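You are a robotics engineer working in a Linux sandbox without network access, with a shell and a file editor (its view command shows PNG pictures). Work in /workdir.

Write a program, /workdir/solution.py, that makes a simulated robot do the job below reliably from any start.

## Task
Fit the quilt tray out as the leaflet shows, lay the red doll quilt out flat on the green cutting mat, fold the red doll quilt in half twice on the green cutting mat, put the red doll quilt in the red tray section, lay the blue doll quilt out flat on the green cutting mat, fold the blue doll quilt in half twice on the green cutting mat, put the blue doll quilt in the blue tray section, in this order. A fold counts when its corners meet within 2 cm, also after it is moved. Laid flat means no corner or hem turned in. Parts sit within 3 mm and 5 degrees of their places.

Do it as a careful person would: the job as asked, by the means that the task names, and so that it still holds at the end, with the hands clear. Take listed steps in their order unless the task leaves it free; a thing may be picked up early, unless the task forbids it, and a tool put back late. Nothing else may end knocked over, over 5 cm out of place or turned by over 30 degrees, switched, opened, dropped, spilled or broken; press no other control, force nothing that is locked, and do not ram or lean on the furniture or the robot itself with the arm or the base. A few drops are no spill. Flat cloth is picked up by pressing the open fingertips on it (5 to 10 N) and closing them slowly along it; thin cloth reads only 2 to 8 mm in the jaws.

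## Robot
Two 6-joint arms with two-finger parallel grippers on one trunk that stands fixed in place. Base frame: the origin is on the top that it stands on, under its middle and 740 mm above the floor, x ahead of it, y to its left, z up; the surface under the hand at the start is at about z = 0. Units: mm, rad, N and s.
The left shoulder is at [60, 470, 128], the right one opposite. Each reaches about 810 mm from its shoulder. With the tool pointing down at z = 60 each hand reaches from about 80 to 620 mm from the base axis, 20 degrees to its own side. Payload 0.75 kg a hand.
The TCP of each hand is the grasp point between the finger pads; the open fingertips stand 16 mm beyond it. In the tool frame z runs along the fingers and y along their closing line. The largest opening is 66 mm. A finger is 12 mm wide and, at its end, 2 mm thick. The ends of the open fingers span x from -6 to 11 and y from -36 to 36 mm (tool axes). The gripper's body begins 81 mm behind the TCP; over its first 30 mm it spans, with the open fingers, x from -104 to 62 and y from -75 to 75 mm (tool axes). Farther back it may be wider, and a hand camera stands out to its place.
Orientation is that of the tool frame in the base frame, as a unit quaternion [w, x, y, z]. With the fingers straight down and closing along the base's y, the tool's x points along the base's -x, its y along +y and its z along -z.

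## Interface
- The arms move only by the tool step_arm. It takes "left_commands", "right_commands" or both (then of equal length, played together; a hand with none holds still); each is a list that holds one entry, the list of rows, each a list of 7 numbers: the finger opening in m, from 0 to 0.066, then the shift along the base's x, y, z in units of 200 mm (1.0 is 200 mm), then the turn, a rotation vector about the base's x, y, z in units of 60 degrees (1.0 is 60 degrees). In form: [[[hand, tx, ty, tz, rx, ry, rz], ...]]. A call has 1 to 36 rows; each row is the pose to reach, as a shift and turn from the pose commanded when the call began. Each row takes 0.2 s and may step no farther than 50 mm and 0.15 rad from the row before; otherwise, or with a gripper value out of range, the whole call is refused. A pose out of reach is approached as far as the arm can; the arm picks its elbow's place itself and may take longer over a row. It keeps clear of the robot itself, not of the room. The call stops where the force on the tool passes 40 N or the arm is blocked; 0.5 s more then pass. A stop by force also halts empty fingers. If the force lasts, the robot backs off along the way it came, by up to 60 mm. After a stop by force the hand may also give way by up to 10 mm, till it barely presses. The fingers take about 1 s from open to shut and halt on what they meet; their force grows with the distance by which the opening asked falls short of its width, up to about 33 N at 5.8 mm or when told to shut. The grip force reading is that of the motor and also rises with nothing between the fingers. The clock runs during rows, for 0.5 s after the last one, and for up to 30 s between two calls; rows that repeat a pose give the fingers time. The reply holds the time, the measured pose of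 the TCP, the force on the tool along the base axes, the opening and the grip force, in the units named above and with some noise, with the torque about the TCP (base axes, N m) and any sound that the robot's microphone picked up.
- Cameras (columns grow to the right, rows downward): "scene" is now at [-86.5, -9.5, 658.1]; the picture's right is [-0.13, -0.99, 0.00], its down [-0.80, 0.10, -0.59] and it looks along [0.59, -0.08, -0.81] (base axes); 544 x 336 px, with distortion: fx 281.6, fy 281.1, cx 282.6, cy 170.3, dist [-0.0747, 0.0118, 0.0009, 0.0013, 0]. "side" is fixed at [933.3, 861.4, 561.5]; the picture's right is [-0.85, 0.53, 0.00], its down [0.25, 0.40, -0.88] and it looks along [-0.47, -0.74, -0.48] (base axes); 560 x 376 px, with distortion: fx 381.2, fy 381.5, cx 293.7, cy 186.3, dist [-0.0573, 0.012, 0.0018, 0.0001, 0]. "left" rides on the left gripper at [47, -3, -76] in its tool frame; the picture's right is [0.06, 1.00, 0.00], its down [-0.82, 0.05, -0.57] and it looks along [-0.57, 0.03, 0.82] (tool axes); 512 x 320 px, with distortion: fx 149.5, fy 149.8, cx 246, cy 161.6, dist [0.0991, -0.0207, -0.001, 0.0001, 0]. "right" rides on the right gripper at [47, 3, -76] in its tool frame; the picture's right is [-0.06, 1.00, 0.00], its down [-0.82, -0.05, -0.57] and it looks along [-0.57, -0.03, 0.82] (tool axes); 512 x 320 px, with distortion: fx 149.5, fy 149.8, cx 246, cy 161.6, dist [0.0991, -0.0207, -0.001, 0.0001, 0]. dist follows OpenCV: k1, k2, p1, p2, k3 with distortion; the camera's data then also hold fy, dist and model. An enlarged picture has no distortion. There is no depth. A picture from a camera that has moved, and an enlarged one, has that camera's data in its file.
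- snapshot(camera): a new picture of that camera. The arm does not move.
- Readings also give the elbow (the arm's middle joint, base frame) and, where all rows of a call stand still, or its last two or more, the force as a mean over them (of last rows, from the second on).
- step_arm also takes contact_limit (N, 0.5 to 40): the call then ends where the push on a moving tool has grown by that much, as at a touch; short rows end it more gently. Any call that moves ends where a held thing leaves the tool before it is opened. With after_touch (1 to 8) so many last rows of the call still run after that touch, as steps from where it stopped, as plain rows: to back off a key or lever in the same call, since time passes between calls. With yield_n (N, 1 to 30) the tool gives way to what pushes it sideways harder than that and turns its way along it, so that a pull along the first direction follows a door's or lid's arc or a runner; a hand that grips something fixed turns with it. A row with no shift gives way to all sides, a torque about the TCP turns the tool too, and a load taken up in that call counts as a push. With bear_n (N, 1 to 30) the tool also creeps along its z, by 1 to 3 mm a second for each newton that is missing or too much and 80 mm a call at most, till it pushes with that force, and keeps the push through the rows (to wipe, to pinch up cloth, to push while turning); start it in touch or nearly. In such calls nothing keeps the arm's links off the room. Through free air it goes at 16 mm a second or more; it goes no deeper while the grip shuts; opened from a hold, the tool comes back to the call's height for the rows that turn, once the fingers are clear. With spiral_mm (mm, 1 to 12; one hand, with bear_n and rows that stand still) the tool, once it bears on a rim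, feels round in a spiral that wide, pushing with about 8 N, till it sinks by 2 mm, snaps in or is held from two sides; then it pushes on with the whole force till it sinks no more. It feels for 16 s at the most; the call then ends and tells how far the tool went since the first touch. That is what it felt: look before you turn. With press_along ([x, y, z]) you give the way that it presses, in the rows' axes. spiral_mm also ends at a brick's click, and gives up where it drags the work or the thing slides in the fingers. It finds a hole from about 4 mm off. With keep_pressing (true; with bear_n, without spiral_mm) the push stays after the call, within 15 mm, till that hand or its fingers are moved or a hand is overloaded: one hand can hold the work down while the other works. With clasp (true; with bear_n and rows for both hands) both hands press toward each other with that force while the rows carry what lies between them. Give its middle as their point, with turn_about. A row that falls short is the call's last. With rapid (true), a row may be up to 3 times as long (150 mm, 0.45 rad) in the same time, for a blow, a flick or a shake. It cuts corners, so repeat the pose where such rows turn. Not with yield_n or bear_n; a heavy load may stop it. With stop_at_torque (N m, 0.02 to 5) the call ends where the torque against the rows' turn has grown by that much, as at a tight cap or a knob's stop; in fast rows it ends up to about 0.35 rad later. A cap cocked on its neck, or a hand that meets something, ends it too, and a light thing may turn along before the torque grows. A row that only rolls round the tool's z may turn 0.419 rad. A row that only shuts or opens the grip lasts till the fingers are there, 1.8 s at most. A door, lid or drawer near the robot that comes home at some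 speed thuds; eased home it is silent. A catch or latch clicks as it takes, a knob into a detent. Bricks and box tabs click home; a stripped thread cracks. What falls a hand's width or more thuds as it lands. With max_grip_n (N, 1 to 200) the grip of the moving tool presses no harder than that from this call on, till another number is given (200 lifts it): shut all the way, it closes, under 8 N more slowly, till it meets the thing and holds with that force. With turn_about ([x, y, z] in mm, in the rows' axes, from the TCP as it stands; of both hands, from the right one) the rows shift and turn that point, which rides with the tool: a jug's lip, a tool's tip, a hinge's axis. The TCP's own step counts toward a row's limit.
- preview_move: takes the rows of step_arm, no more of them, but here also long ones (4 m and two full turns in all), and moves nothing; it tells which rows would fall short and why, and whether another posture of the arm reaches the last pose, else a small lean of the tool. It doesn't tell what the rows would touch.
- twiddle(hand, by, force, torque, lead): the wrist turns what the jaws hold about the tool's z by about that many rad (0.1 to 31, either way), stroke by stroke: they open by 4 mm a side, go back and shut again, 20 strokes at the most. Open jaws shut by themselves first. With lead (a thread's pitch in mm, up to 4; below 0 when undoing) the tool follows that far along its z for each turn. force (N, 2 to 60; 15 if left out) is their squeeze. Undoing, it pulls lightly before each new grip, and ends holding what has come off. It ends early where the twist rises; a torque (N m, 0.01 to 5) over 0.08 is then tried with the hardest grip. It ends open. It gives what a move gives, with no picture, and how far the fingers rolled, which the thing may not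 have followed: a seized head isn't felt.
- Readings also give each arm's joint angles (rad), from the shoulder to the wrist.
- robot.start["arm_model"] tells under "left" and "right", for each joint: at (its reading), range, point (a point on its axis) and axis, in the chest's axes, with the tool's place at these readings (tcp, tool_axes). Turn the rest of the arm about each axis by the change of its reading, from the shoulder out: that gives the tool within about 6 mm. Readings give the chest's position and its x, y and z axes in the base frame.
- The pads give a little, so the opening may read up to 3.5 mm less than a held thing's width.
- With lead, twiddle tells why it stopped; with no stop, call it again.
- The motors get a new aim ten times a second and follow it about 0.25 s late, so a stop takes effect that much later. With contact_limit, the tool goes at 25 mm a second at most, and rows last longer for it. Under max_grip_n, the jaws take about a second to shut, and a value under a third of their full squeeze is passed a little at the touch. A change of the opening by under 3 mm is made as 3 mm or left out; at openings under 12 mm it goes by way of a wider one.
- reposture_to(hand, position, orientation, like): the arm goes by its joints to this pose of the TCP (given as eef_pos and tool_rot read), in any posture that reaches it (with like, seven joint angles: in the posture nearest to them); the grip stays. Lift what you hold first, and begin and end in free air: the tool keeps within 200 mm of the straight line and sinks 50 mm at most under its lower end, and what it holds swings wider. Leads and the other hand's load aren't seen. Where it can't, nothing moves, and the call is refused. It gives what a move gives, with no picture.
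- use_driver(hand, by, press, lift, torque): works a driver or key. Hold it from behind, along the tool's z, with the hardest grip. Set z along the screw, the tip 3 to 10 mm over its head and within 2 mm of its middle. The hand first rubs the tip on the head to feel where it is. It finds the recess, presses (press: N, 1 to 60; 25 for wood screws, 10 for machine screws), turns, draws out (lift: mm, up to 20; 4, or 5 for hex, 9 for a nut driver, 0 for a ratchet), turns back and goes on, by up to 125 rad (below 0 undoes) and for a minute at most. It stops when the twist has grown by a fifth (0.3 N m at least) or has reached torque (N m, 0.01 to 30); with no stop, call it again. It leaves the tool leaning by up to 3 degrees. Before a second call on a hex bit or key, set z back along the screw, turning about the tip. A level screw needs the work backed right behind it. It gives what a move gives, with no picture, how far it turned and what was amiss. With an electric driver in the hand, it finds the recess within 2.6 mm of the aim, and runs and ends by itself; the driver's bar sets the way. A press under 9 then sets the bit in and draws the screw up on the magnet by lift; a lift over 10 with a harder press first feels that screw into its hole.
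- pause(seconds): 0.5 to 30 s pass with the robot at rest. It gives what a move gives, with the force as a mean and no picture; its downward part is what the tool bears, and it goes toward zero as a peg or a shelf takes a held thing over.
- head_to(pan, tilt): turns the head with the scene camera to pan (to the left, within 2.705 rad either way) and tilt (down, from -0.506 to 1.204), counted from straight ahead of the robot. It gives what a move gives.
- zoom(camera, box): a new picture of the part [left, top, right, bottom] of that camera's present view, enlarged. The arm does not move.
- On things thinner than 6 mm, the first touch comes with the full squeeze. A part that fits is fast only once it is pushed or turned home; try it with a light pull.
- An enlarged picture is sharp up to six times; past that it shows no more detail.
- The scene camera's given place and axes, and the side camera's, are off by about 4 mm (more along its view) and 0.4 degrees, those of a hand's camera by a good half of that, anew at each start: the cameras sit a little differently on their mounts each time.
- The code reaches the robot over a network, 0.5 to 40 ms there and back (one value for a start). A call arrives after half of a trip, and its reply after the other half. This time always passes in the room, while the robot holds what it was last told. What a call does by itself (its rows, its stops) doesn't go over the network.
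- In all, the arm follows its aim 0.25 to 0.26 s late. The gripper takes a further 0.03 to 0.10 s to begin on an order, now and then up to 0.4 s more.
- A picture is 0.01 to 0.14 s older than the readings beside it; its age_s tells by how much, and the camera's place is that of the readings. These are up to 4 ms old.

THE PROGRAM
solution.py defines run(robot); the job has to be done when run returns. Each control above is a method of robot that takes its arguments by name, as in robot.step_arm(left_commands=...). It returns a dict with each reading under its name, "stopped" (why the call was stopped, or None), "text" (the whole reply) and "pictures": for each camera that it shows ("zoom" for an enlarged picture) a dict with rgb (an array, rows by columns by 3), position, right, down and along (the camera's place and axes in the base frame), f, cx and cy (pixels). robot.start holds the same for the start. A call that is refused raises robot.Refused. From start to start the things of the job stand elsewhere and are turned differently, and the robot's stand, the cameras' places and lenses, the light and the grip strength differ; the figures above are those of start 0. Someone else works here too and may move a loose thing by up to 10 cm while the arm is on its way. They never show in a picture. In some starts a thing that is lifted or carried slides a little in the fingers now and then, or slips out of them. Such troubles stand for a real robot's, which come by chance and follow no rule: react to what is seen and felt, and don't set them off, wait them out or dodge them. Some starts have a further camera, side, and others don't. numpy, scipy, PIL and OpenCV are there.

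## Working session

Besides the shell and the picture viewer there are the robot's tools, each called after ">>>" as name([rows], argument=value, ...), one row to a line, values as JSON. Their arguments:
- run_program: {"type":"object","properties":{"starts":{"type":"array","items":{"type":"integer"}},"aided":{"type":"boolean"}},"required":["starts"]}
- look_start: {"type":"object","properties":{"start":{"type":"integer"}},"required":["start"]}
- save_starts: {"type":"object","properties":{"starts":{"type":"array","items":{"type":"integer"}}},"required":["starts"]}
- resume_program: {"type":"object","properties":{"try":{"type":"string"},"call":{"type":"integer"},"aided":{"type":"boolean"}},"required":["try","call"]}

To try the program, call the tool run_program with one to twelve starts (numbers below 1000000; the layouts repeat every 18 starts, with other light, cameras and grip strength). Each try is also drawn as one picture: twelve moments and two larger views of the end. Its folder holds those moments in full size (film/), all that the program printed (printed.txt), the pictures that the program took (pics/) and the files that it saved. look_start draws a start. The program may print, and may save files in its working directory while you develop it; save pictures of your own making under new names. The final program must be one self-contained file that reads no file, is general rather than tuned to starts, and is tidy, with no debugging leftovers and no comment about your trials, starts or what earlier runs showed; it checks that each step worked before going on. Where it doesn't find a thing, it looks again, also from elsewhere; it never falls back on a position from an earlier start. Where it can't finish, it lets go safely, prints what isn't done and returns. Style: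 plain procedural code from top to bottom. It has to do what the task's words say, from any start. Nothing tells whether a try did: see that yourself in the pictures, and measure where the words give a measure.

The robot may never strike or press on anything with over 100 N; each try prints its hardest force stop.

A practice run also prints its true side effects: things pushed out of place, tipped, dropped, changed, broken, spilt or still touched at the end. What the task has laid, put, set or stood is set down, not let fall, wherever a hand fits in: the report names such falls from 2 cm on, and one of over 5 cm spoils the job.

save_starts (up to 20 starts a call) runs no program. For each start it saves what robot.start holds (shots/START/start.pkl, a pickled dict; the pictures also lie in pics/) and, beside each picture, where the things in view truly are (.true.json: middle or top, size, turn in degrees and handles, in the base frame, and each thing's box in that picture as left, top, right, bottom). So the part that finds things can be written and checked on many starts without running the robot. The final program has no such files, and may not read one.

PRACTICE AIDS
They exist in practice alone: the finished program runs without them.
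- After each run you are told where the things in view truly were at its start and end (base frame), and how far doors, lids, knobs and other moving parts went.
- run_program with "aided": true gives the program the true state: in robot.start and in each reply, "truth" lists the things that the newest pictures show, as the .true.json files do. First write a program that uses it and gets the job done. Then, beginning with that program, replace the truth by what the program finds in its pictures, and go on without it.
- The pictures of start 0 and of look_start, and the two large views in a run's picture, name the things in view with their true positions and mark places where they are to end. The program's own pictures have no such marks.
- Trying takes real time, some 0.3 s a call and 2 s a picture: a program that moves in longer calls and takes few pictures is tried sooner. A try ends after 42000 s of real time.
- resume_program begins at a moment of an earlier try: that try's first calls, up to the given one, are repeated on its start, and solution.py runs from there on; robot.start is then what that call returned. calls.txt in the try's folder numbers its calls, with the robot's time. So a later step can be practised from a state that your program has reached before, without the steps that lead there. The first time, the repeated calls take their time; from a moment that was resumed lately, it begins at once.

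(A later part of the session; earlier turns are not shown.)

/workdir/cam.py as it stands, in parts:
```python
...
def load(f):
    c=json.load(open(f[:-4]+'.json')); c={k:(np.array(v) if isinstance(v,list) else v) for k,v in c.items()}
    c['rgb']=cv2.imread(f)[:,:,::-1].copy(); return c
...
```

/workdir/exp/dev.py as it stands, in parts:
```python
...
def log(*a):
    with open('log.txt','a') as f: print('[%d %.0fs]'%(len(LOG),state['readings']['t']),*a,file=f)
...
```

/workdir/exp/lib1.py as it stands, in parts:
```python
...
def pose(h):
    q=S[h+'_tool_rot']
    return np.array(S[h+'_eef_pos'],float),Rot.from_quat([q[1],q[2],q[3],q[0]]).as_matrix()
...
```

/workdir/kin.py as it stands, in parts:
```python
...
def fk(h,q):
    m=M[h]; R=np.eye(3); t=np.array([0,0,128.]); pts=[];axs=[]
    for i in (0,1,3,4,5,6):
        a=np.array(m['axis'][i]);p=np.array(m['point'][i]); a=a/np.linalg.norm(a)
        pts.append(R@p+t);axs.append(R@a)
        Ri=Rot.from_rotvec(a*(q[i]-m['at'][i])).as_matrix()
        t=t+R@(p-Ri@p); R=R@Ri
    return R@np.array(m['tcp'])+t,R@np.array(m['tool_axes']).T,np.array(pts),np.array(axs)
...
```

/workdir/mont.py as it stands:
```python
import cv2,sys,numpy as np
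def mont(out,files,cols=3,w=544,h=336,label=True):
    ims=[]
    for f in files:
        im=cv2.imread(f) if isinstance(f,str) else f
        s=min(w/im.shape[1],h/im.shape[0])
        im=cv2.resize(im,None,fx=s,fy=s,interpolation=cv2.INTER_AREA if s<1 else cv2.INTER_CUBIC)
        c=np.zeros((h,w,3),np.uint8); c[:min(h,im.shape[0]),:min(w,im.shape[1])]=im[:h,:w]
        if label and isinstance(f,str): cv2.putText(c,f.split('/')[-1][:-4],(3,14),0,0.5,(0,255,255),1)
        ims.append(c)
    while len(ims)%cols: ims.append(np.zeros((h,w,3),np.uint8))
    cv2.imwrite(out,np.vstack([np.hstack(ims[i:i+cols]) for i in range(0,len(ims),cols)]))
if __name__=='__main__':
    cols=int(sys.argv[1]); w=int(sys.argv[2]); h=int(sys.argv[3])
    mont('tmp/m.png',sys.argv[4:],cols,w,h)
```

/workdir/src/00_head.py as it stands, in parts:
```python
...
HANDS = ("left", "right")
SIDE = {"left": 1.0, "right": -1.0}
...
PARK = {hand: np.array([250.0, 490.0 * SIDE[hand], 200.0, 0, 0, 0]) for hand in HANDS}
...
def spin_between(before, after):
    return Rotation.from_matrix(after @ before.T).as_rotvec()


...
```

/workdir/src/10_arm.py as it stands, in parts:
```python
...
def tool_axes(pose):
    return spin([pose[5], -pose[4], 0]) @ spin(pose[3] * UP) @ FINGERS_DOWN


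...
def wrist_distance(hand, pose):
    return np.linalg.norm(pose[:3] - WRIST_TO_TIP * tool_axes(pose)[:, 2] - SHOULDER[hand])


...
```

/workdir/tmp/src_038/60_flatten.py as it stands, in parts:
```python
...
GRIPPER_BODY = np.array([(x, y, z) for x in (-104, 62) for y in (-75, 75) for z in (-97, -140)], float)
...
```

```bash
cd /workdir; cat exp/dev.py exp/devc.py build.sh mkresume.py summ.py show.py shows.py; ls runs | tail -12; nproc; free -g
```

```text
# ---- dev hooks
import time, pickle
np.set_printoptions(precision=1,suppress=True,linewidth=200)
LOG=[]; CAMS=[]
def log(*a):
    with open('log.txt','a') as f: print('[%d %.0fs]'%(len(LOG),state['readings']['t']),*a,file=f)
def fmt(p): return '(%.1f %.1f %.1f | %.1f %.1f %.1f)'%(*p[:3],*np.degrees(p[3:]))
_call=call
def call(name,**kw):
    t=time.time(); r=_call(name,**kw)
    LOG.append(dict(name=name,kw=kw,wall=time.time()-t,r={k:v for k,v in r.items() if k!='pictures'}))
    return r
_move=move
def move(ways,**kw):
    r=_move(ways,**kw)
    for h,w in ways.items():
        g=np.atleast_2d(w)[-1]; log('  move',h,fmt(g),'err',fmt(where(h)-g),'F',state['readings'][h+'_wrist_force'],'gap',gap(h),(r or '')[:90])
    return r
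_hold=hold_still
def hold_still(hands,rows=1,**kw):
    r=_hold(hands,rows,**kw)
    for h in hands: log('  hold',h,kw,fmt(where(h)),'F',state['readings'][h+'_wrist_force'],'gap',gap(h),state['readings'][h+'_gripper_force'],(r or '')[:90])
    return r
def _keep(name,c):
    CAMS.append(dict(n=len(LOG),name=name,cam={k:v for k,v in c.items() if k!='rgb'},tools={h:true_tool(h) for h in HANDS},gap={h:gap(h) for h in HANDS},mat=state.get('mat'),truth=state['readings'].get('truth'),tag=state.get('tag')))
    log('  pic',len(CAMS)-1,name)
    return c
_snap,_zoom=snapshot,zoom
def snapshot(name): return _keep(name,_snap(name))
def zoom(name,points): return _keep(name,_zoom(name,points))
_corr=corrected
def corrected(name,camera): return camera if name=='side' else _corr(name,camera)
def side(points):
    if 'side' in state['robot'].start['pictures']:
        state['mounts']['side']=(state['robot'].start['pictures']['side'],None,None)
        v=state['mounts']['side'][0]; px=project(v,points); lo=np.clip(px.min(0),0,[500,330]); hi=np.clip(px.max(0),lo+40,[560,376])
        return _keep('side',call('zoom',camera='side',box=[int(x) for x in (*lo,*hi)])['pictures']['zoom'])
def truth(name): return [t for t in state['readings'].get('truth',[]) if t['name']==name]
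def dump():
    pickle.dump(dict(log=LOG,cams=CAMS,state={k:v for k,v in state.items() if k not in('robot','readings','mounts')}),open('log.pkl','wb'))
def variant(n): return int(round(state['robot'].start['pictures']['scene']['f']*10))%n
def guarded(fn):
    def run(robot):
        import traceback
        w=time.time(); begin(robot)
        try: fn()
        except Exception: log(traceback.format_exc()); print(traceback.format_exc()[-300:])
        dump(); print('wall %.0f sim %.0f'%(time.time()-w,state['readings']['t']))
    return run
def ffmt(f): return 'None' if f is None else '[%.1f %.1f %.1f | yaw %.1f tilt %.1f %.1f]'%(*f[:3,3],np.degrees(yaw_of(f)),*np.degrees(f[2,:2]))
_settle=settle
def settle(goals,**kw):
    n=len(LOG); _settle(goals,**kw)
    for h,g in goals.items(): log('  settle',h,len(LOG)-n,'calls',fmt(g),'err',fmt(where(h)-g))
_fit=fit_edges
def fit_edges(cams,shape,frame,*a,**kw):
    f,q=_fit(cams,shape,frame,*a,**kw); log('    fit r%.0f'%shape['radius'],len(cams),'q %.2f'%q,ffmt(f),'moved',fmt(twist_between(frame,f))); return f,q
def traced(name):
    fn=globals()[name]
    def g(*a,**kw):
        log(name,'...',*[x['name'] if isinstance(x,dict) and 'name' in x else x for x in a if isinstance(x,(str,float,int)) or (isinstance(x,dict) and 'name' in x)])
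        r=fn(*a,**kw)
        log(name,'->',*[(ffmt(x) if getattr(x,'shape',0)==(4,4) else str(x)[:200] if not isinstance(x,(dict,list)) else type(x).__name__) for x in (r if isinstance(r,tuple) else (r,))]); return r
    globals()[name]=g
for _n in ('find_part','take','line_up','push_home','part_at_seat','fit_part'): traced(_n)
def start_number():
    p=state['robot'].start['pictures']
    return {(281.6, 149.5): 0, (288.4, 149.5): 1, (272.3, 149.5): 2, (240.3, 149.5): 3, (292.6, 149.5): 4, (297.2, 149.5): 5, (305.5, 149.5): 6, (259.3, 149.5): 7, (284.0, 149.5): 8, (282.7, 149.5): 9, (308.4, 149.5): 10, (276.9, 149.5): 11, (253.9, 149.5): 12, (288.3, 149.5): 13, (265.3, 149.5): 14, (262.9, 149.5): 15, (299.9, 149.5): 16, (242.8, 149.5): 17}.get((round(p['scene']['f'],2),round(p['left']['f'],2)),-1)

# ---- cloth dev hooks
NAMES={'red':'red doll quilt','blue':'blue doll quilt'}
def true_quilt(colour):
    q=truth(NAMES[colour]); m=truth('green cutting mat')
    if m: state['true mat']=np.array(m[0]['top'][:2],float)
    if not q or 'true mat' not in state: return None,None
    q=q[0]; C=np.array(q['own_corners'],float); C[:,:2]=turned(C[:,:2]-state['true mat'],state['mat'][2])+state['mat'][:2]
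    return C,q
def tell(colour,tag):
    C,q=true_quilt(colour)
    if C is None: log('TRUE',colour,tag,'none'); return
    if q['lies_open']<0.42 and np.ptp(C[:,:2],axis=0).max()<70:
        o=np.argsort(C[:,2]); d=C[o,:2]-C[o[0],:2]
        log('TRUE',colour,tag,'pack at',C[o[0],:2].round(),'order',o,'d',d[1:].round().astype(int).tolist(),'z',C[o,2],'top',q['top_z'],'SPREAD %.0f'%max(np.linalg.norm(a-b) for a in d for b in d))
    else: log('TRUE',colour,tag,C.round().astype(int).tolist(),'open',q['lies_open'],'top',q['top_z'])
_qo=quilt_outline
def quilt_outline(colour,*a,**kw):
    state['tag']=colour+' '+state.get('phase',''); o=_qo(colour,*a,**kw); tell(colour,state.get('phase',''))
    CAMS[-1]['outline']=o
    if o is not None: F=four_corners(o); log('SEEN',F.round().astype(int).tolist(),side_lengths(F).round(),'rough %.0f'%roughness(o,F))
    return o
_pinch=pinch
def pinch(grasps,*a,**kw):
    for c in CAMS[::-1]:
        if 'outline' in c: c['grasps']=[g[0] for g in grasps.values()]; break
    r=_pinch(grasps,*a,**kw); log('PINCH',{h:(fmt(g[0]),gap(h)) for h,g in grasps.items()}); return r
def peek(colour,tag,around=None,half=200,pics=False):
    state['tag']=tag; p=state['mat']+[0,20,0] if around is None else around
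    zoom('scene',square_around(p,half)); tell(colour,tag); C,q=true_quilt(colour)
    if pics and q: side(square_around(np.array(q['centre']),120,q['centre'][2]))
    return C
def phase(name):
    fn=globals()[name]
    def g(*a,**kw):
        log('>>',name); r=fn(*a,**kw); state['phase']=name; return r
    globals()[name]=g
for _n in ('lay_by_hem','lay_by_corner','fold_toward_robot','fold_to_the_right'): phase(_n)

_sv=section_view
def section_view(colour):
    state['tag']=colour+' section '+state.get('phase',''); c=_sv(colour); tell(colour,'section'); CAMS[-1]['tray']=state['tray']; return c
phase('put_away')
_fc=folded_corners
def folded_corners(colour,layers):
    r=_fc(colour,layers); log('FOLDED',colour,layers,r is not None); CAMS[-1]['accepted']=r is not None; return r
_lf=lay_flat
def lay_flat(colour):
    r=_lf(colour); log('FLAT',colour); CAMS[-1]['accepted']=True; return r
_pa=put_away
def put_away(colour,c):
    log('VARIANT',SCOOP); r=_pa(colour,c); dump(); return r
#!/bin/bash
# build.sh expN  -> dev build ; build.sh expN r -> resume build ; build.sh -> final build
cd /workdir
if [ -z "$1" ]; then cat src/*.py > solution.py; elif [ -z "$2" ]; then cat src/*.py exp/dev.py exp/devc.py exp/$1.py > solution.py; else cat src/*.py exp/dev.py exp/resume_state.py exp/devc.py exp/$1.py > solution.py; fi
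python3 -c "import ast;ast.parse(open('solution.py').read())" && wc -l solution.py
# mkresume.py run -> exp/resume_state.py (calibration of that run, for resume_program)
import sys,pickle,base64,zlib
st=pickle.load(open(sys.argv[1]+'/log.pkl','rb'))['state']
keep={k:st[k] for k in st if k in ('offsets','fingers','doubt','mat','scene error','mat colour','tray','divider','fitted','off','backdrop','fixtures','true mat','tried','let go at')}
if 'fingers' not in keep:
    from lib import *
    D=loadrun(sys.argv[1]); keep['fingers']={}
    for h in HANDS:
        cs=[c for c in D['cams'] if c['name']==h][:6]; r={}
        for x in D['log'][:cs[-1]['n']]: r.update(x['r'])
        state['readings']=r; P=[loadpic(c['file']) for c in cs]; keep['fingers'][h]=finger_offset([p['rgb'] for p in P],P[-1],*read_tool(h))
print(keep['fingers'])
if 'backdrop' in keep: keep['backdrop']=keep['backdrop'].astype('float16').round(1)
open('exp/resume_state.py','w').write('''
def restore():
    import base64,zlib
    state.update(pickle.loads(zlib.decompress(base64.b64decode(%r))))
    for h in HANDS: state['opening'][h]=gap(h) if gap(h)>10 else 0.0
    for n in ('scene',*HANDS): snapshot(n)
_begin=begin
def begin(robot):
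    class R: start={**robot.start,'pictures':{h:None for h in HANDS}}
    _begin(R); state['robot']=robot
def side(points):
    if 'side' not in state['mounts']: state['mounts']['side']=(call('snapshot',camera='side')['pictures']['side'],None,None); _keep('side',state['mounts']['side'][0])
    v=state['mounts']['side'][0]; px=project(v,points); lo=np.clip(px.min(0),0,[500,330]); hi=np.clip(px.max(0),lo+40,[560,376])
    return _keep('side',call('zoom',camera='side',box=[int(x) for x in (*lo,*hi)])['pictures']['zoom'])
'''%base64.b64encode(zlib.compress(pickle.dumps(keep))))
# summ.py runs... : one line per quilt attempt, from the truth beside the pictures
import sys,pickle,re,numpy as np
def unit(v): return v/np.linalg.norm(v)
def q_of(c,col):
    q=[t for t in c['truth'] or [] if t['name']==col+' doll quilt']; return q[0] if q else None
def two(q):
    C=np.array(q['own_corners']); o=np.argsort(C[:,1]); R,L=C[o[:2]],C[o[2:]]; R=R[np.argsort(R[:,2])]; L=L[np.argsort(L[:,2])]
    al=unit(L[0,:2]-R[0,:2]); ac=np.array([-al[1],al[0]]); f=lambda d:'(%d,%d)'%(round(d[:2]@ac),round(d[:2]@al))
    return 'F1 w%d R%s L%s'%(np.linalg.norm(L[0,:2]-R[0,:2]),f(R[1]-R[0]),f(L[1]-L[0]))
def four(q,al,order=None):
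    C=np.array(q['own_corners']); o=np.argsort(C[:,2]) if order is None else order; d=C[o,:2]-C[o[0],:2]; ac=np.array([al[1],-al[0]])
    sp=max(np.linalg.norm(a-b) for a in d for b in d)
    return 'al%s ac%s z%d-%d top%d S%d'%(str([round(x@al) for x in d[1:]]).replace(' ',''),str([round(x@ac) for x in d[1:]]).replace(' ',''),C[:,2].min(),C[:,2].max(),q['top_z'],round(sp)),o
for run in sys.argv[1:]:
    try: D=pickle.load(open(run+'/log.pkl','rb'))
    except Exception: print(run,'no log'); continue
    txt=open(run+'/log.txt').read(); line=run.split('/')[-1]; order=None; last=None
    line+=' takes%d'%len(re.findall(r'take \.\.\.',txt))
    for c in D['cams']:
        tag=c['tag'] or ''
        if not('outline' in c or 'tray' in c): continue
        col=tag.split()[0]; q=q_of(c,col); ph=tag.split()[-1]
        if col!=last: line+='\n  '+col[0]+':'; last=col; ph='' if 'outline' in c else ph
        if q is None: line+=' ?'; continue
        ok='' if c.get('accepted',True) else '!REJ'
        if 'tray' in c:
            if ph=='put_away': line+=' | IN '+four(q,-c['tray'][:2,0],order)[0]+' @%d,%d'%tuple(np.array(q['centre'][:2])-[t for t in c['truth'] if t['name']==col+' tray section'][0]['top'][:2]) if [t for t in c['truth'] if t['name']==col+' tray section'] else ' | IN '+four(q,-c['tray'][:2,0],order)[0]
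        elif ph=='fold_toward_robot' and 'accepted' in c: line+=' | '+two(q)+ok
        elif ph in('fold_to_the_right','put_away') and 'accepted' in c:
            s,o=four(q,np.array([0,-1.]),order if ph=='put_away' else None); order=o; line+=' | F2 '+s+ok
        else:
            line+={'lay_by_hem':'H','lay_by_corner':'C'}.get(ph,'.')
            if c.get('accepted'): line+='[%.2f top%d]'%(q['lies_open'],q['top_z'])
    if 'Traceback' in txt: line+='\n  EXC '+txt.strip().splitlines()[-1][:150]
    print(line,'t=%d'%max(l['r'].get('t',0) for l in D['log']))
# show.py run [names] [first last] : montage of a run's pictures, labelled by tag
import sys
from lib import *
run=sys.argv[1]; names=sys.argv[2].split(',') if len(sys.argv)>2 else None
lo,hi=(int(sys.argv[3]),int(sys.argv[4])) if len(sys.argv)>4 else (17,999)
cols=int(sys.argv[5]) if len(sys.argv)>5 else 4
D=loadrun(run); ims=[]
for k,c in enumerate(D['cams']):
    if lo<=k<=hi and (names is None or names==['all'] or c['name'] in names):
        im=cv2.imread(c['file']); cv2.putText(im,'%d %s'%(k,c['tag']),(4,22),0,0.8,(0,255,255),2); ims.append(im)
mont('tmp/m.png',ims,cols,1600//cols,int(1600//cols*0.68)); print(len(ims))
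# shows.py names lo cols run1 run2 ... : one montage over several runs
import sys
from lib import *
names=sys.argv[1].split(','); lo=int(sys.argv[2]); cols=int(sys.argv[3]); ims=[]
for run in sys.argv[4:]:
    D=loadrun(run)
    for k,c in enumerate(D['cams']):
        if k>=lo and (c['name'] in names or c['name']+':'+str(c['tag']) in names):
            im=cv2.imread(c['file']); cv2.putText(im,'%s %d %s'%(run[5:],k,c['tag']),(4,22),0,0.8,(0,255,255),2); ims.append(im)
mont('tmp/m.png',ims,cols,1600//cols,int(1600//cols*0.68)); print(len(ims))
035_start2
036_start2
037_start2
038_start0
038_start1
038_start3
038_start4
038_start5
038_start6
038_start7
038_start8
039_start2
2
               total        used        free      shared  buff/cache   available
Mem:               3           0           3           0           0           3
Swap:              0           0           0
```

```bash
cd /workdir; python3 summ.py runs/038_start[134567] runs/031_start2; cat an1.py | head -40; python3 an1.py runs/038_start[134567] 2>&1 | tail -30; cat lib.py
```

```text
038_start1 takes4
  r:.CHH[1.00 top12] | F1 w305 R(15,8) L(-11,-11) | F2 al[-8,1,-11] ac[14,3,18] z10-21 top46 S21 | IN al[-6,-115,-160] ac[17,101,84] z14-23 top75 S181 @9,51
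  b:.CHH[1.00 top7] | F1 w276 R(-24,-4) L(1,-10) | F2 al[0,6,-7] ac[-4,-23,-8] z3-21 top61 S24 | IN al[10,12,-7] ac[-10,-23,2] z9-24 top54 S31 @-9,11 t=549
038_start3 takes4
  r:.CCHHH[1.00 top9] | F1 w276 R(0,-10) L(24,-13) | F2 al[9,15,-1] ac[3,-2,-21] z3-25 top47 S26 | IN al[10,-139,-152] ac[3,46,41] z10-44 top81 S166 @4,51
  b:.CCCCCHH[1.00 top10] | F1 w298 R(-13,-5) L(7,-15) | F2 al[6,4,-4] ac[-12,2,-6] z3-21 top37 S14 | IN al[25,19,13] ac[-33,-14,-17] z13-24 top41 S41 @-10,16 t=754
038_start4 takes4
  r:.CCHCHH[0.99 top9] | F1 w277 R(-10,-7) L(1,-11) | F2 al[8,7,-7] ac[-11,-8,-4] z3-21 top45 S17 | IN al[20,99,86] ac[4,-109,-60] z30-54 top69 S147 @4,41
  b:.CCHHHHH[1.00 top12] | F1 w299 R(8,-6) L(9,-10) | F2 al[6,11,-3] ac[9,10,3] z3-24 top30 S16 | IN al[13,12,-2] ac[5,11,12] z9-31 top34 S17 @-11,4 t=809
038_start5 takes4
  r:.CHHHH[1.00 top10] | F1 w275 R(-25,-6) L(-26,-7) | F2 al[7,-18,-6] ac[-25,0,-21] z3-16 top40 S35 | IN al[58,31,52] ac[-25,1,-23] z9-16 top52 S63 @-4,18
  b:.CCCHHHHH[1.00 top13] | F1 w274 R(-1,-13) L(3,-14) | F2 al[14,-9,-7] ac[1,4,-10] z3-21 top36 S24 | IN al[19,-7,-8] ac[-1,10,-4] z9-26 top45 S28 @-10,13 t=847
038_start6 takes4
  r:.CHH[1.00 top9] | F1 w296 R(2,-8) L(-5,-14) | F2 al[8,11,-2] ac[4,-12,-12] z3-24 top31 S19 | IN al[31,115,110] ac[5,-76,-71] z3-34 top70 S138 @8,50
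  b:.CCCCHH[1.00 top7] | F1 w274 R(-9,-3) L(14,-11) | F2 al[-1,3,-9] ac[3,-8,-10] z3-24 top45 S15 | IN al[13,17,4] ac[-4,-16,-15] z12-31 top51 S23 @-10,13 t=800
038_start7 takes4
  r:.CHH[1.00 top10] | F1 w306 R(11,8) L(-11,-10) | F2 al[7,5,-8] ac[-10,-9,-2] z7-22 top44 S17 | IN al[18,-41,-60] ac[-10,64,85] z11-30 top62 S123 @-3,55
  b:.CCHH[1.00 top9] | F1 w299 R(-8,-8) L(4,-14) | F2 al[8,8,-4] ac[-9,6,3] z4-25 top30 S17 | IN al[31,22,8] ac[15,40,42] z9-18 top38 S46 @-11,10 t=637
031_start2 takes0
  r:.CHH.. t=191
import sys,re
from lib import *
for run in sys.argv[1:]:
    L=open(run+'/log.txt').read().splitlines()
    for i,l in enumerate(L):
        if '>> fold_toward_robot' not in l: continue
        t0=[x for x in L[:i] if 'TRUE' in x][-1]; s0=[x for x in L[:i] if 'SEEN' in x][-1]
        j=next(k for k in range(i,len(L)) if 'TRUE' in L[k])
        C0=np.array(eval(re.search(r'\[\[.*\]\]',t0).group()),float); C1=np.array(eval(re.search(r'\[\[.*\]\]',L[j]).group()),float); S=np.array(eval(re.search(r'\[\[.*\]\]',s0).group()),float)
        o=[np.argmin(np.linalg.norm(C0[:,:2]-s,axis=1)) for s in S]; C0=C0[o]; C1=C1[o]
        num=lambda x:[float(v) for v in re.findall(r'-?\d+\.\d+',x)]
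        print(run[-6:],t0.split()[3][0],'seen-true',(S-C0[:,:2]).astype(int).tolist(),'near moved',(C1-C0)[[0,3],:2].astype(int).tolist())
        for h,f,n in (('right',1,0),('left',2,3)):
            b=num([x for x in L[i:j] if 'hold '+h in x and 'bear' in x][0].split('}')[1])
            e=num([x for x in L[i:j] if 'move '+h in x][-2]); p=np.array(e[:3])+e[6:9]
            g=re.search(h+r"': \('.*?', ([\d.]+)\)",[x for x in L[i:j] if 'PINCH' in x][0]).group(1)
            print('    %5s mid-to-hem %4.0f z %4.1f lean %3.0f %3.0f gap %s->%s | end tip-to-near %3.0f z %.0f err %s | top-tip %3.0f  top-bottom %s'%(h,C0[f,0]-b[0],b[2],b[4],b[5],g,e[-1],p[0]-C1[n,0],p[2],np.round(e[6:9]),p[0]-C1[f,0],(C1[n]-C1[f]).astype(int)))
start3 r seen-true [[3, -3], [3, 0], [5, -1], [1, 4]] near moved [[7, 2], [14, 3]]
    right mid-to-hem    0 z  8.5 lean   0   0 gap 5.6->24.0 | end tip-to-near   0 z 74 err [4. 4. 1.] | top-tip   1  top-bottom [  1  10 -10]
     left mid-to-hem    4 z  4.9 lean  -1 -10 gap 3.5->24.3 | end tip-to-near -11 z 73 err [ 3. -3.  0.] | top-tip  14  top-bottom [25 11 -3]
start3 b seen-true [[3, -4], [4, 0], [6, 0], [2, 0]] near moved [[3, 4], [11, 6]]
    right mid-to-hem    2 z  8.4 lean  -0  -0 gap 3.8->24.3 | end tip-to-near   4 z 75 err [2. 1. 0.] | top-tip  -8  top-bottom [-12   6  -7]
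     left mid-to-hem   -1 z  4.6 lean   1  -0 gap 2.6->23.7 | end tip-to-near  -7 z 62 err [ 1. -0. -3.] | top-tip   1  top-bottom [ 8 14 -9]
start4 r seen-true [[3, 0], [2, 3], [3, 2], [0, 9]] near moved [[6, -2], [6, 5]]
    right mid-to-hem    4 z  0.7 lean   1   0 gap 2.5->24.6 | end tip-to-near  -2 z 75 err [1. 4. 1.] | top-tip -12  top-bottom [-10   7  -6]
     left mid-to-hem    3 z  2.0 lean   0  -0 gap 2.3->24.4 | end tip-to-near  -3 z 74 err [ 1. -4.  2.] | top-tip  -2  top-bottom [ 1 11 -5]
start4 b seen-true [[0, -3], [2, -1], [1, -2], [0, 0]] near moved [[3, -2], [5, -1]]
    right mid-to-hem    4 z  0.9 lean   0   0 gap 5.8->23.7 | end tip-to-near  -1 z 75 err [2. 1. 2.] | top-tip   7  top-bottom [ 8  6 -8]
     left mid-to-hem    5 z  2.4 lean   0  -0 gap 6.4->24.4 | end tip-to-near  -5 z 71 err [ 1. -3.  0.] | top-tip   4  top-bottom [  9  10 -10]
start5 r seen-true [[0, 0], [7, 1], [3, 1], [-1, 7]] near moved [[0, -1], [3, 5]]
    right mid-to-hem    4 z  2.1 lean  -0  -0 gap 6.7->24.5 | end tip-to-near   5 z 77 err [1. 4. 1.] | top-tip -20  top-bottom [-25   5  -6]
     left mid-to-hem    4 z  9.0 lean   0   0 gap 3.8->24.5 | end tip-to-near   0 z 78 err [1. 1. 6.] | top-tip -26  top-bottom [-26   6  -6]
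start5 b seen-true [[1, 2], [1, 1], [5, 2], [-2, 6]] near moved [[5, 6], [18, 9]]
    right mid-to-hem    6 z  2.2 lean   0  -0 gap 5.3->24.0 | end tip-to-near  -2 z 76 err [1. 4. 0.] | top-tip  -1  top-bottom [  1  13 -13]
     left mid-to-hem   -2 z  9.2 lean   1  -1 gap 7.9->24.2 | end tip-to-near -22 z 68 err [-3.  1. -1.] | top-tip -18  top-bottom [ 5 14 -2]
start6 r seen-true [[3, -4], [3, 0], [6, 1], [0, 2]] near moved [[-1, -2], [13, 1]]
    right mid-to-hem   -1 z -0.8 lean   1   0 gap 2.7->23.7 | end tip-to-near   6 z 70 err [ 3.  0. -0.] | top-tip   9  top-bottom [ 3  8 -5]
     left mid-to-hem    1 z  6.0 lean  -0   0 gap 6.9->24.3 | end tip-to-near -11 z 72 err [ 5. -0.  0.] | top-tip -15  top-bottom [-4 14 -7]
start6 b seen-true [[1, -1], [4, 0], [3, 0], [1, 5]] near moved [[4, 2], [3, 3]]
    right mid-to-hem    1 z -0.7 lean  -0   0 gap 3.0->23.7 | end tip-to-near   0 z 72 err [ 3. -2.  0.] | top-tip  -9  top-bottom [-9  4 -5]
     left mid-to-hem    4 z  8.4 lean  -1 -16 gap 4.5->24.0 | end tip-to-near  -4 z 66 err [ 1.  0. -5.] | top-tip  12  top-bottom [ 15  10 -14]
start7 r seen-true [[2, -3], [5, -2], [7, -2], [1, 6]] near moved [[4, 1], [3, 2]]
    right mid-to-hem    0 z -0.1 lean  -0   0 gap 4.2->24.3 | end tip-to-near   2 z 71 err [ 3.  2. -0.] | top-tip  -9  top-bottom [-11   8   0]
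     left mid-to-hem   -6 z  8.9 lean   1  -1 gap 2.9->23.7 | end tip-to-near  -2 z 70 err [ 3. -0. -0.] | top-tip -13  top-bottom [-11  10  -7]
start7 b seen-true [[1, 0], [4, 1], [3, -1], [0, 0]] near moved [[2, 1], [7, 1]]
    right mid-to-hem    2 z  0.3 lean   0   0 gap 2.6->24.3 | end tip-to-near  -0 z 71 err [ 1.  1. -1.] | top-tip -10  top-bottom [-9  8 -3]
     left mid-to-hem    3 z  8.9 lean   0   0 gap 5.0->24.3 | end tip-to-near  -5 z 75 err [ 1. -3.  0.] | top-tip  -1  top-bottom [  4  14 -13]
# offline access to the sources
import glob,pickle,json,os,sys
for _f in sorted(glob.glob('/workdir/src/[0-8]*.py')): exec(compile(open(_f).read(),_f,'exec'))
np.set_printoptions(precision=2,suppress=True,linewidth=200)
from mont import mont
def loadpic(f):
    c=json.load(open(f[:-4]+'.json')); c={k:(np.array(v) if isinstance(v,list) else v) for k,v in c.items()}
    c['rgb']=cv2.imread(f)[:,:,::-1].copy(); return c
def loadrun(run):
    D=pickle.load(open(run+'/log.pkl','rb'))
    F=[f for f in sorted(glob.glob(run+'/pics/*.png'),key=lambda f:int(os.path.basename(f).split('_')[0])) if '/000_' not in f]
    F=F[len(F)-len(D['cams']):]
    for f,c in zip(F,D['cams']): c['file']=f
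    return D
def camof(c): return {**c['cam'],'rgb':cv2.imread(c['file'])[:,:,::-1].copy()}
```

```bash
cd /workdir; cat kin.py | head -60; python3 - <<'E'
import pickle
s=pickle.load(open('shots/0/start.pkl','rb'))
for j in s['arm_model']['left']['joints'] if isinstance(s['arm_model']['left'],dict) and 'joints' in s['arm_model']['left'] else [s['arm_model']['left']]: print(j)
D=pickle.load(open('runs/039_start2/log.pkl','rb'))
for t in D['cams'][-2]['truth']:
    if 'quilt' in t['name'] or 'section' in t['name']: print(t)
E
```

```text
import pickle,numpy as np
from scipy.spatial.transform import Rotation as Rot
np.set_printoptions(precision=2,suppress=True,linewidth=200)
M=pickle.load(open('shots/0/start.pkl','rb'))['arm_model']
def fk(h,q):
    m=M[h]; R=np.eye(3); t=np.array([0,0,128.]); pts=[];axs=[]
    for i in (0,1,3,4,5,6):
        a=np.array(m['axis'][i]);p=np.array(m['point'][i]); a=a/np.linalg.norm(a)
        pts.append(R@p+t);axs.append(R@a)
        Ri=Rot.from_rotvec(a*(q[i]-m['at'][i])).as_matrix()
        t=t+R@(p-Ri@p); R=R@Ri
    return R@np.array(m['tcp'])+t,R@np.array(m['tool_axes']).T,np.array(pts),np.array(axs)
if __name__=='__main__':
    A=pickle.load(open('tmp/cal.pkl','rb'))
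    for model in ('joint','joint+tool','joint+tool+sag','joint+tool+base','joint+tool+back','joint+tool+sag+back','joint+tool+sag+base+back'):
      tot=[]
      for run,res in A.items():
        for h in('left','right'):
            rs=[r for r in res if r['cam']==h]
            X=[];Y=[];W=[]
            for r in rs:
                st=r['st'];q=st[h+'_joint angles'];p,R,pts,axs=fk(h,q); p=np.array(st[h+'_eef_pos'])
                x=r['x'];c=r['c']['position']
                e=c+x[:3]+Rot.from_rotvec(x[3:]).apply(p-c)-p
                y=np.r_[e,x[3:]]
                J=np.vstack([np.cross(axs,p-pts).T,axs.T])
                cols=[J*0.03]
                if 'tool' in model: cols.append(np.block([[R*4,np.zeros((3,3))],[np.zeros((3,3)),R*0.03]]))
                if 'base' in model:
                    d=p-pts[1]; cols.append(np.block([[np.eye(3)*3,np.cross(np.eye(3),d).T*.01],[np.zeros((3,3)),np.eye(3)*.01]]))
                if 'sag' in model:
                    com=p-100*R[:,2]; tq=np.cross(com-pts,[0,0,-1.]); tq=(tq*axs).sum(1); cols.append(J*tq*0.02/300)
                if 'back' in model:
                    F=np.r_[st[h+'_wrist_force'],np.array(st[h+'_torque'])*1000]; tau=J.T@F; cols.append(J*np.tanh(tau/np.array([1500,1500,1000,100,100,30]))*.005)
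                X.append(np.hstack(cols));Y.append(y);W.append(np.r_[np.ones(3)/(0.3+r['sd'][:3]),np.ones(3)/(0.001+r['sd'][3:])])
            X=np.array(X);Y=np.array(Y);W=np.array(W);n=X.shape[2]
            def sol(I):
                a=(X[I]*W[I][...,None]).reshape(-1,n);b=(Y[I]*W[I]).ravel(); return np.linalg.solve(a.T@a+np.eye(n),a.T@b)
            E=np.array([Y[i]-X[i]@sol(np.arange(len(X))!=i) for i in range(len(X))]); tot.append(E)
            th=sol(np.ones(len(X),bool))
            if model=='joint+tool': print(run[-7:],h,np.degrees(th[:6]*.03),th[6:9]*4,np.degrees(th[9:12]*.03),'loo',E[:,:3].std(0),np.degrees(E[:,3:].std(0)), min(r['sc'] for r in rs).round(2))
      E=np.vstack(tot); print(model,'median',np.median(abs(E),0)*[1,1,1,57,57,57],'p90',np.percentile(abs(E),90,0)*[1,1,1,57,57,57])
{'at': [0.00175, -0.06545, 0.0, 1.73119, -0.00175, 1.49121, 0.00175], 'range': [[-3.05433, 3.05433], [-1.81514, 1.22173], [0.0, 0.0], [0.03491, 3.10669], [-3.05433, 3.05433], [-1.8326, 2.19911], [-3.05433, 3.05433]], 'point': [[60.0, 470.0, -48.0], [60.0, 470.0, 0.0], [60.0, 470.0, 0.0], [99.8, 469.9, 303.3], [298.9, 469.6, 284.3], [398.4, 469.4, 274.9], [396.8, 469.6, 170.1]], 'axis': [[0.0, 0.0, -1.0], [0.0018, 1.0, 0.0], [0.0, 0.0, 0.0], [0.0018, 1.0, 0.0], [-0.9955, 0.0018, 0.0948], [0.0019, 1.0, 0.0018], [0.0153, -0.0018, 0.9999]], 'slides': [False, False, False, False, False, False, False], 'tcp': [395.4, 469.8, 75.1], 'tool_axes': [[-0.9999, -0.0006, 0.0145], [-0.0006, 1.0, 0.0018], [-0.0145, 0.0018, -0.9999]]}
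{'name': 'oak quilt tray', 'centre': [382.0, -418.0, 25.0], 'size': [212.0, 406.0, 50.0], 'yaw': -91.0, 'tilt': 0, 'foot_top_z': [0.0, 50.0]}
{'name': 'red doll quilt', 'centre': [283.0, -423.0, 19.0], 'corners': [[222.0, -344.0, 18.0], [215.0, -493.0, 14.0], [348.0, -491.0, 35.0], [357.0, -353.0, 15.0]], 'top_z': 40.0, 'own_corners': [[214.0, -481.0, 27.0], [218.0, -489.0, 9.0], [215.0, -493.0, 14.0], [220.0, -498.0, 21.0]], 'lies_open': 0.26}
{'name': 'red tray section', 'top': [278.0, -416.0, 6.0], 'size': [192.0, 178.0], 'yaw': -91.0}
{'name': 'blue doll quilt', 'centre': [548.0, 211.0, 22.0], 'corners': [[598.0, 284.0, 14.0], [487.0, 267.0, 10.0], [457.0, 176.0, 27.0], [641.0, 160.0, 3.0]], 'top_z': 74.0, 'own_corners': [[460.0, 215.0, 3.0], [576.0, 277.0, 3.0], [668.0, 195.0, 9.0], [546.0, 214.0, 74.0]], 'lies_open': 0.28}
{'name': 'blue tray section', 'top': [486.0, -420.0, 6.0], 'size': [192.0, 178.0], 'yaw': -91.0}
```

```bash
cd /workdir; cat > ik.py <<'E'
from lib import *
from kin import fk
I=[0,1,3,4,5,6]
def ik(h,pose,q):
    A=tool_axes(pose); tcp=pose[:3]-16*A[:,2]; q=np.array(q,float)
    for _ in range(60):
        p,R,pts,axs=fk(h,q); e=np.r_[tcp-p,200*spin_between(R,A)]
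        if np.linalg.norm(e)<0.2: break
        J=np.vstack([np.cross(axs,p-pts).T,200*axs.T]); d=np.linalg.solve(J.T@J+4*np.eye(6),J.T@e); q[I]+=d*min(1,0.3/abs(d).max())
    return q,np.linalg.norm(e)
def trace(h,way,n=3):
    q=[0,-0.066,0,1.73,0,1.49,0]; way=np.array(way)
    for p in np.linspace(PARK[h],way[0],8): q,_=ik(h,p,q)
    for a,b in zip([way[0],*way[:-1]],way):
        for p in np.linspace(a,b,n+1)[1:]: q,e=ik(h,p,q)
        low=(GRIPPER_BODY@tool_axes(b).T)[:,2].min()+b[2]
        print(h[0],b[:3].round(),np.degrees(b[3:]).round(),'q',q[I].round(2),'err %.0f body %.0f wrist %.0f'%(e,low,wrist_distance(h,b)))
E
python3 - <<'E'
from ik import *
for h in HANDS[:1]:
  for y,far,R in ((123,480,117),(50,475,125)):
    s=SIDE[h]; way=[]
    for phi,lean in ((0,0.3),(0.08,0.75),(0.5,1.15),(1.0,1.45),(1.57,1.5),(2.14,1.45),(2.64,1.15),(3.0,0.9),(3.14,0.8)):
        way.append(np.r_[far-R+R*np.cos(phi),s*y,8+R*np.sin(phi),-s*phi,0,-s*lean])
    trace(h,way)
E
```

```text
l [480. 123.   8.] [ -0.   0. -17.] q [0.59 0.65 1.31 0.29 1.02 0.46] err 0 body 79 wrist 514
l [480. 123.  17.] [ -5.   0. -43.] q [ 0.44  0.59  1.58  0.95  0.86 -0.24] err 0 body 34 wrist 467
l [466. 123.  64.] [-29.   0. -66.] q [ 0.35  0.55  1.74  1.46  1.04 -1.12] err 0 body 17 wrist 433
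l [426. 123. 106.] [-57.   0. -83.] q [ 0.35  0.5   1.94  1.76  1.26 -1.88] err 0 body 26 wrist 389
l [363. 123. 125.] [-90.   0. -86.] q [ 0.41  0.36  2.18  1.88  1.28 -2.57] err 0 body 70 wrist 331
l [300. 123. 107.] [-123.    0.  -83.] q [ 0.51  0.28  2.4   1.98  1.24 -3.28] err 0 body 26 wrist 274
l [260. 123.  64.] [-151.    0.  -66.] q [ 0.64  0.16  2.48  1.94  0.9  -3.7 ] err 0 body 17 wrist 251
l [247. 123.  25.] [-172.    0.  -52.] q [ 0.76  0.15  2.45  1.82  0.62 -3.88] err 0 body 20 wrist 260
l [246. 123.   8.] [-180.    0.  -46.] q [ 0.8   0.17  2.42  1.72  0.53 -3.9 ] err 0 body 22 wrist 269
l [475.  50.   8.] [ -0.   0. -17.] q [0.71 0.81 1.03 0.25 1.12 0.62] err 0 body 79 wrist 554
l [475.  50.  18.] [ -5.   0. -43.] q [ 0.58  0.68  1.4   0.9   0.82 -0.06] err 0 body 35 wrist 499
l [460.  50.  68.] [-29.   0. -66.] q [ 0.51  0.61  1.62  1.51  0.93 -1.03] err 0 body 20 wrist 458
l [418.  50. 113.] [-57.   0. -83.] q [ 0.52  0.54  1.84  1.88  1.13 -1.84] err 0 body 33 wrist 413
l [350.  50. 133.] [-90.   0. -86.] q [ 0.61  0.39  2.08  2.03  1.14 -2.55] err 0 body 78 wrist 356
l [283.  50. 113.] [-123.    0.  -83.] q [ 0.75  0.31  2.29  2.19  1.1  -3.27] err 0 body 33 wrist 303
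l [240.  50.  68.] [-151.    0.  -66.] q [ 0.89  0.22  2.35  2.15  0.75 -3.69] err 0 body 20 wrist 288
l [226.  50.  26.] [-172.    0.  -52.] q [ 0.99  0.24  2.29  1.96  0.49 -3.83] err 0 body 21 wrist 303
l [225.  50.   8.] [-180.    0.  -46.] q [ 1.01  0.27  2.25  1.8   0.4  -3.79] err 0 body 22 wrist 314
```

```bash
cd /workdir; python3 - <<'E'
import json,glob
for s in range(18):
    f=glob.glob('shots/%d/pics/*scene.true.json'%s)
    if not f: continue
    T=json.load(open(f[0])); T=T if isinstance(T,list) else T.get('things',T)
    d={t['name']:t for t in T}
    if s==0: print(list(d))
    print(s,[(k[:12],[int(x) for x in v.get('centre',v.get('top'))[:2]],v.get('size') if s==0 else '',v.get('yaw')) for k,v in d.items() if any(w in k for w in ('holder','mat','oak','stand','rack'))])
E
grep -n "TRUE" runs/031_start2/log.txt | tail -5
```

```text
['oak quilt tray', 'tray divider', 'cedar block', 'lavender block', 'red doll quilt', 'green cutting mat', 'red tray section', 'blue doll quilt', 'blue tray section', 'fittings holder']
0 [('oak quilt tr', [379, -368], [212.0, 406.0, 50.0], -87.0), ('green cuttin', [380, 0], [380.0, 380.0], -90.0), ('fittings hol', [375, -195], [56.0, 370.0, 20.0], -90.0)]
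1 [('oak quilt tr', [375, -366], '', -91.0), ('green cuttin', [380, 0], '', -90.0), ('fittings hol', [375, -195], '', -90.0)]
2 [('oak quilt tr', [382, -418], '', -91.0), ('green cuttin', [380, -50], '', -90.0), ('fittings hol', [376, -233], '', -90.0)]
3 [('oak quilt tr', [373, -419], '', -90.0), ('green cuttin', [380, -50], '', -90.0), ('fittings hol', [383, -241], '', -87.0)]
4 [('oak quilt tr', [379, -410], '', -90.0), ('green cuttin', [380, -50], '', -90.0), ('fittings hol', [390, -236], '', -90.0)]
5 [('oak quilt tr', [375, -349], '', -91.0), ('green cuttin', [380, 0], '', -90.0), ('fittings hol', [375, -195], '', -90.0)]
6 [('oak quilt tr', [380, -412], '', -90.0), ('green cuttin', [380, -50], '', -90.0), ('fittings hol', [376, -225], '', -91.0)]
7 [('oak quilt tr', [385, -360], '', -90.0), ('green cuttin', [380, 0], '', -90.0), ('fittings hol', [380, -194], '', -91.0)]
8 [('oak quilt tr', [379, -353], '', -92.0), ('green cuttin', [380, 0], '', -90.0), ('fittings hol', [387, -195], '', -90.0)]
9 [('oak quilt tr', [380, -418], '', -92.0), ('green cuttin', [380, -50], '', -90.0), ('fittings hol', [391, -232], '', -92.0)]
10 [('oak quilt tr', [378, -350], '', -91.0), ('green cuttin', [380, 0], '', -90.0), ('fittings hol', [375, -195], '', -90.0)]
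11 [('oak quilt tr', [375, -406], '', -88.0), ('green cuttin', [380, -50], '', -90.0), ('fittings hol', [381, -233], '', -87.0)]
12 [('oak quilt tr', [372, -356], '', -89.0), ('green cuttin', [380, 0], '', -90.0), ('fittings hol', [375, -195], '', -90.0)]
13 [('oak quilt tr', [378, -359], '', -90.0), ('green cuttin', [380, 0], '', -90.0), ('fittings hol', [375, -195], '', -90.0)]
14 [('oak quilt tr', [379, -370], '', -93.0), ('green cuttin', [380, 0], '', -90.0), ('fittings hol', [375, -195], '', -90.0)]
15 [('oak quilt tr', [379, -417], '', -90.0), ('green cuttin', [380, -50], '', -90.0), ('fittings hol', [384, -236], '', -84.0)]
16 [('oak quilt tr', [381, -418], '', -92.0), ('green cuttin', [380, -50], '', -90.0), ('fittings hol', [375, -233], '', -89.0)]
17 [('oak quilt tr', [385, -410], '', -90.0), ('green cuttin', [380, -50], '', -90.0), ('fittings hol', [375, -229], '', -90.0)]
54:[47 76s] TRUE red lay_by_corner [[239, 84, 3], [423, -3, 3], [334, 67, 11], [151, 169, 9]] open 0.5 top 44.0
91:[66 114s] TRUE red lay_by_hem [[428, 56, 5], [257, -186, 3], [269, -40, 31], [185, 141, 3]] open 0.71 top 35.0
122:[82 148s] TRUE red lay_by_hem [[170, 112, 3], [189, -181, 7], [467, -167, 6], [444, 128, 13]] open 1.0 top 13.0
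141:[92 170s] TRUE red fold_toward_robot [[180, 114, 3], [200, -184, 5], [196, -188, 10], [182, 103, 14]] open 0.51 top 19.0
153:[101 191s] TRUE red fold_to_the_right pack at [ 205. -184.] order [1 2 3 0] d [[-4, -4], [0, -12], [-4, 0]] z [ 3.  8. 14. 21.] top 31.0 SPREAD 13
```

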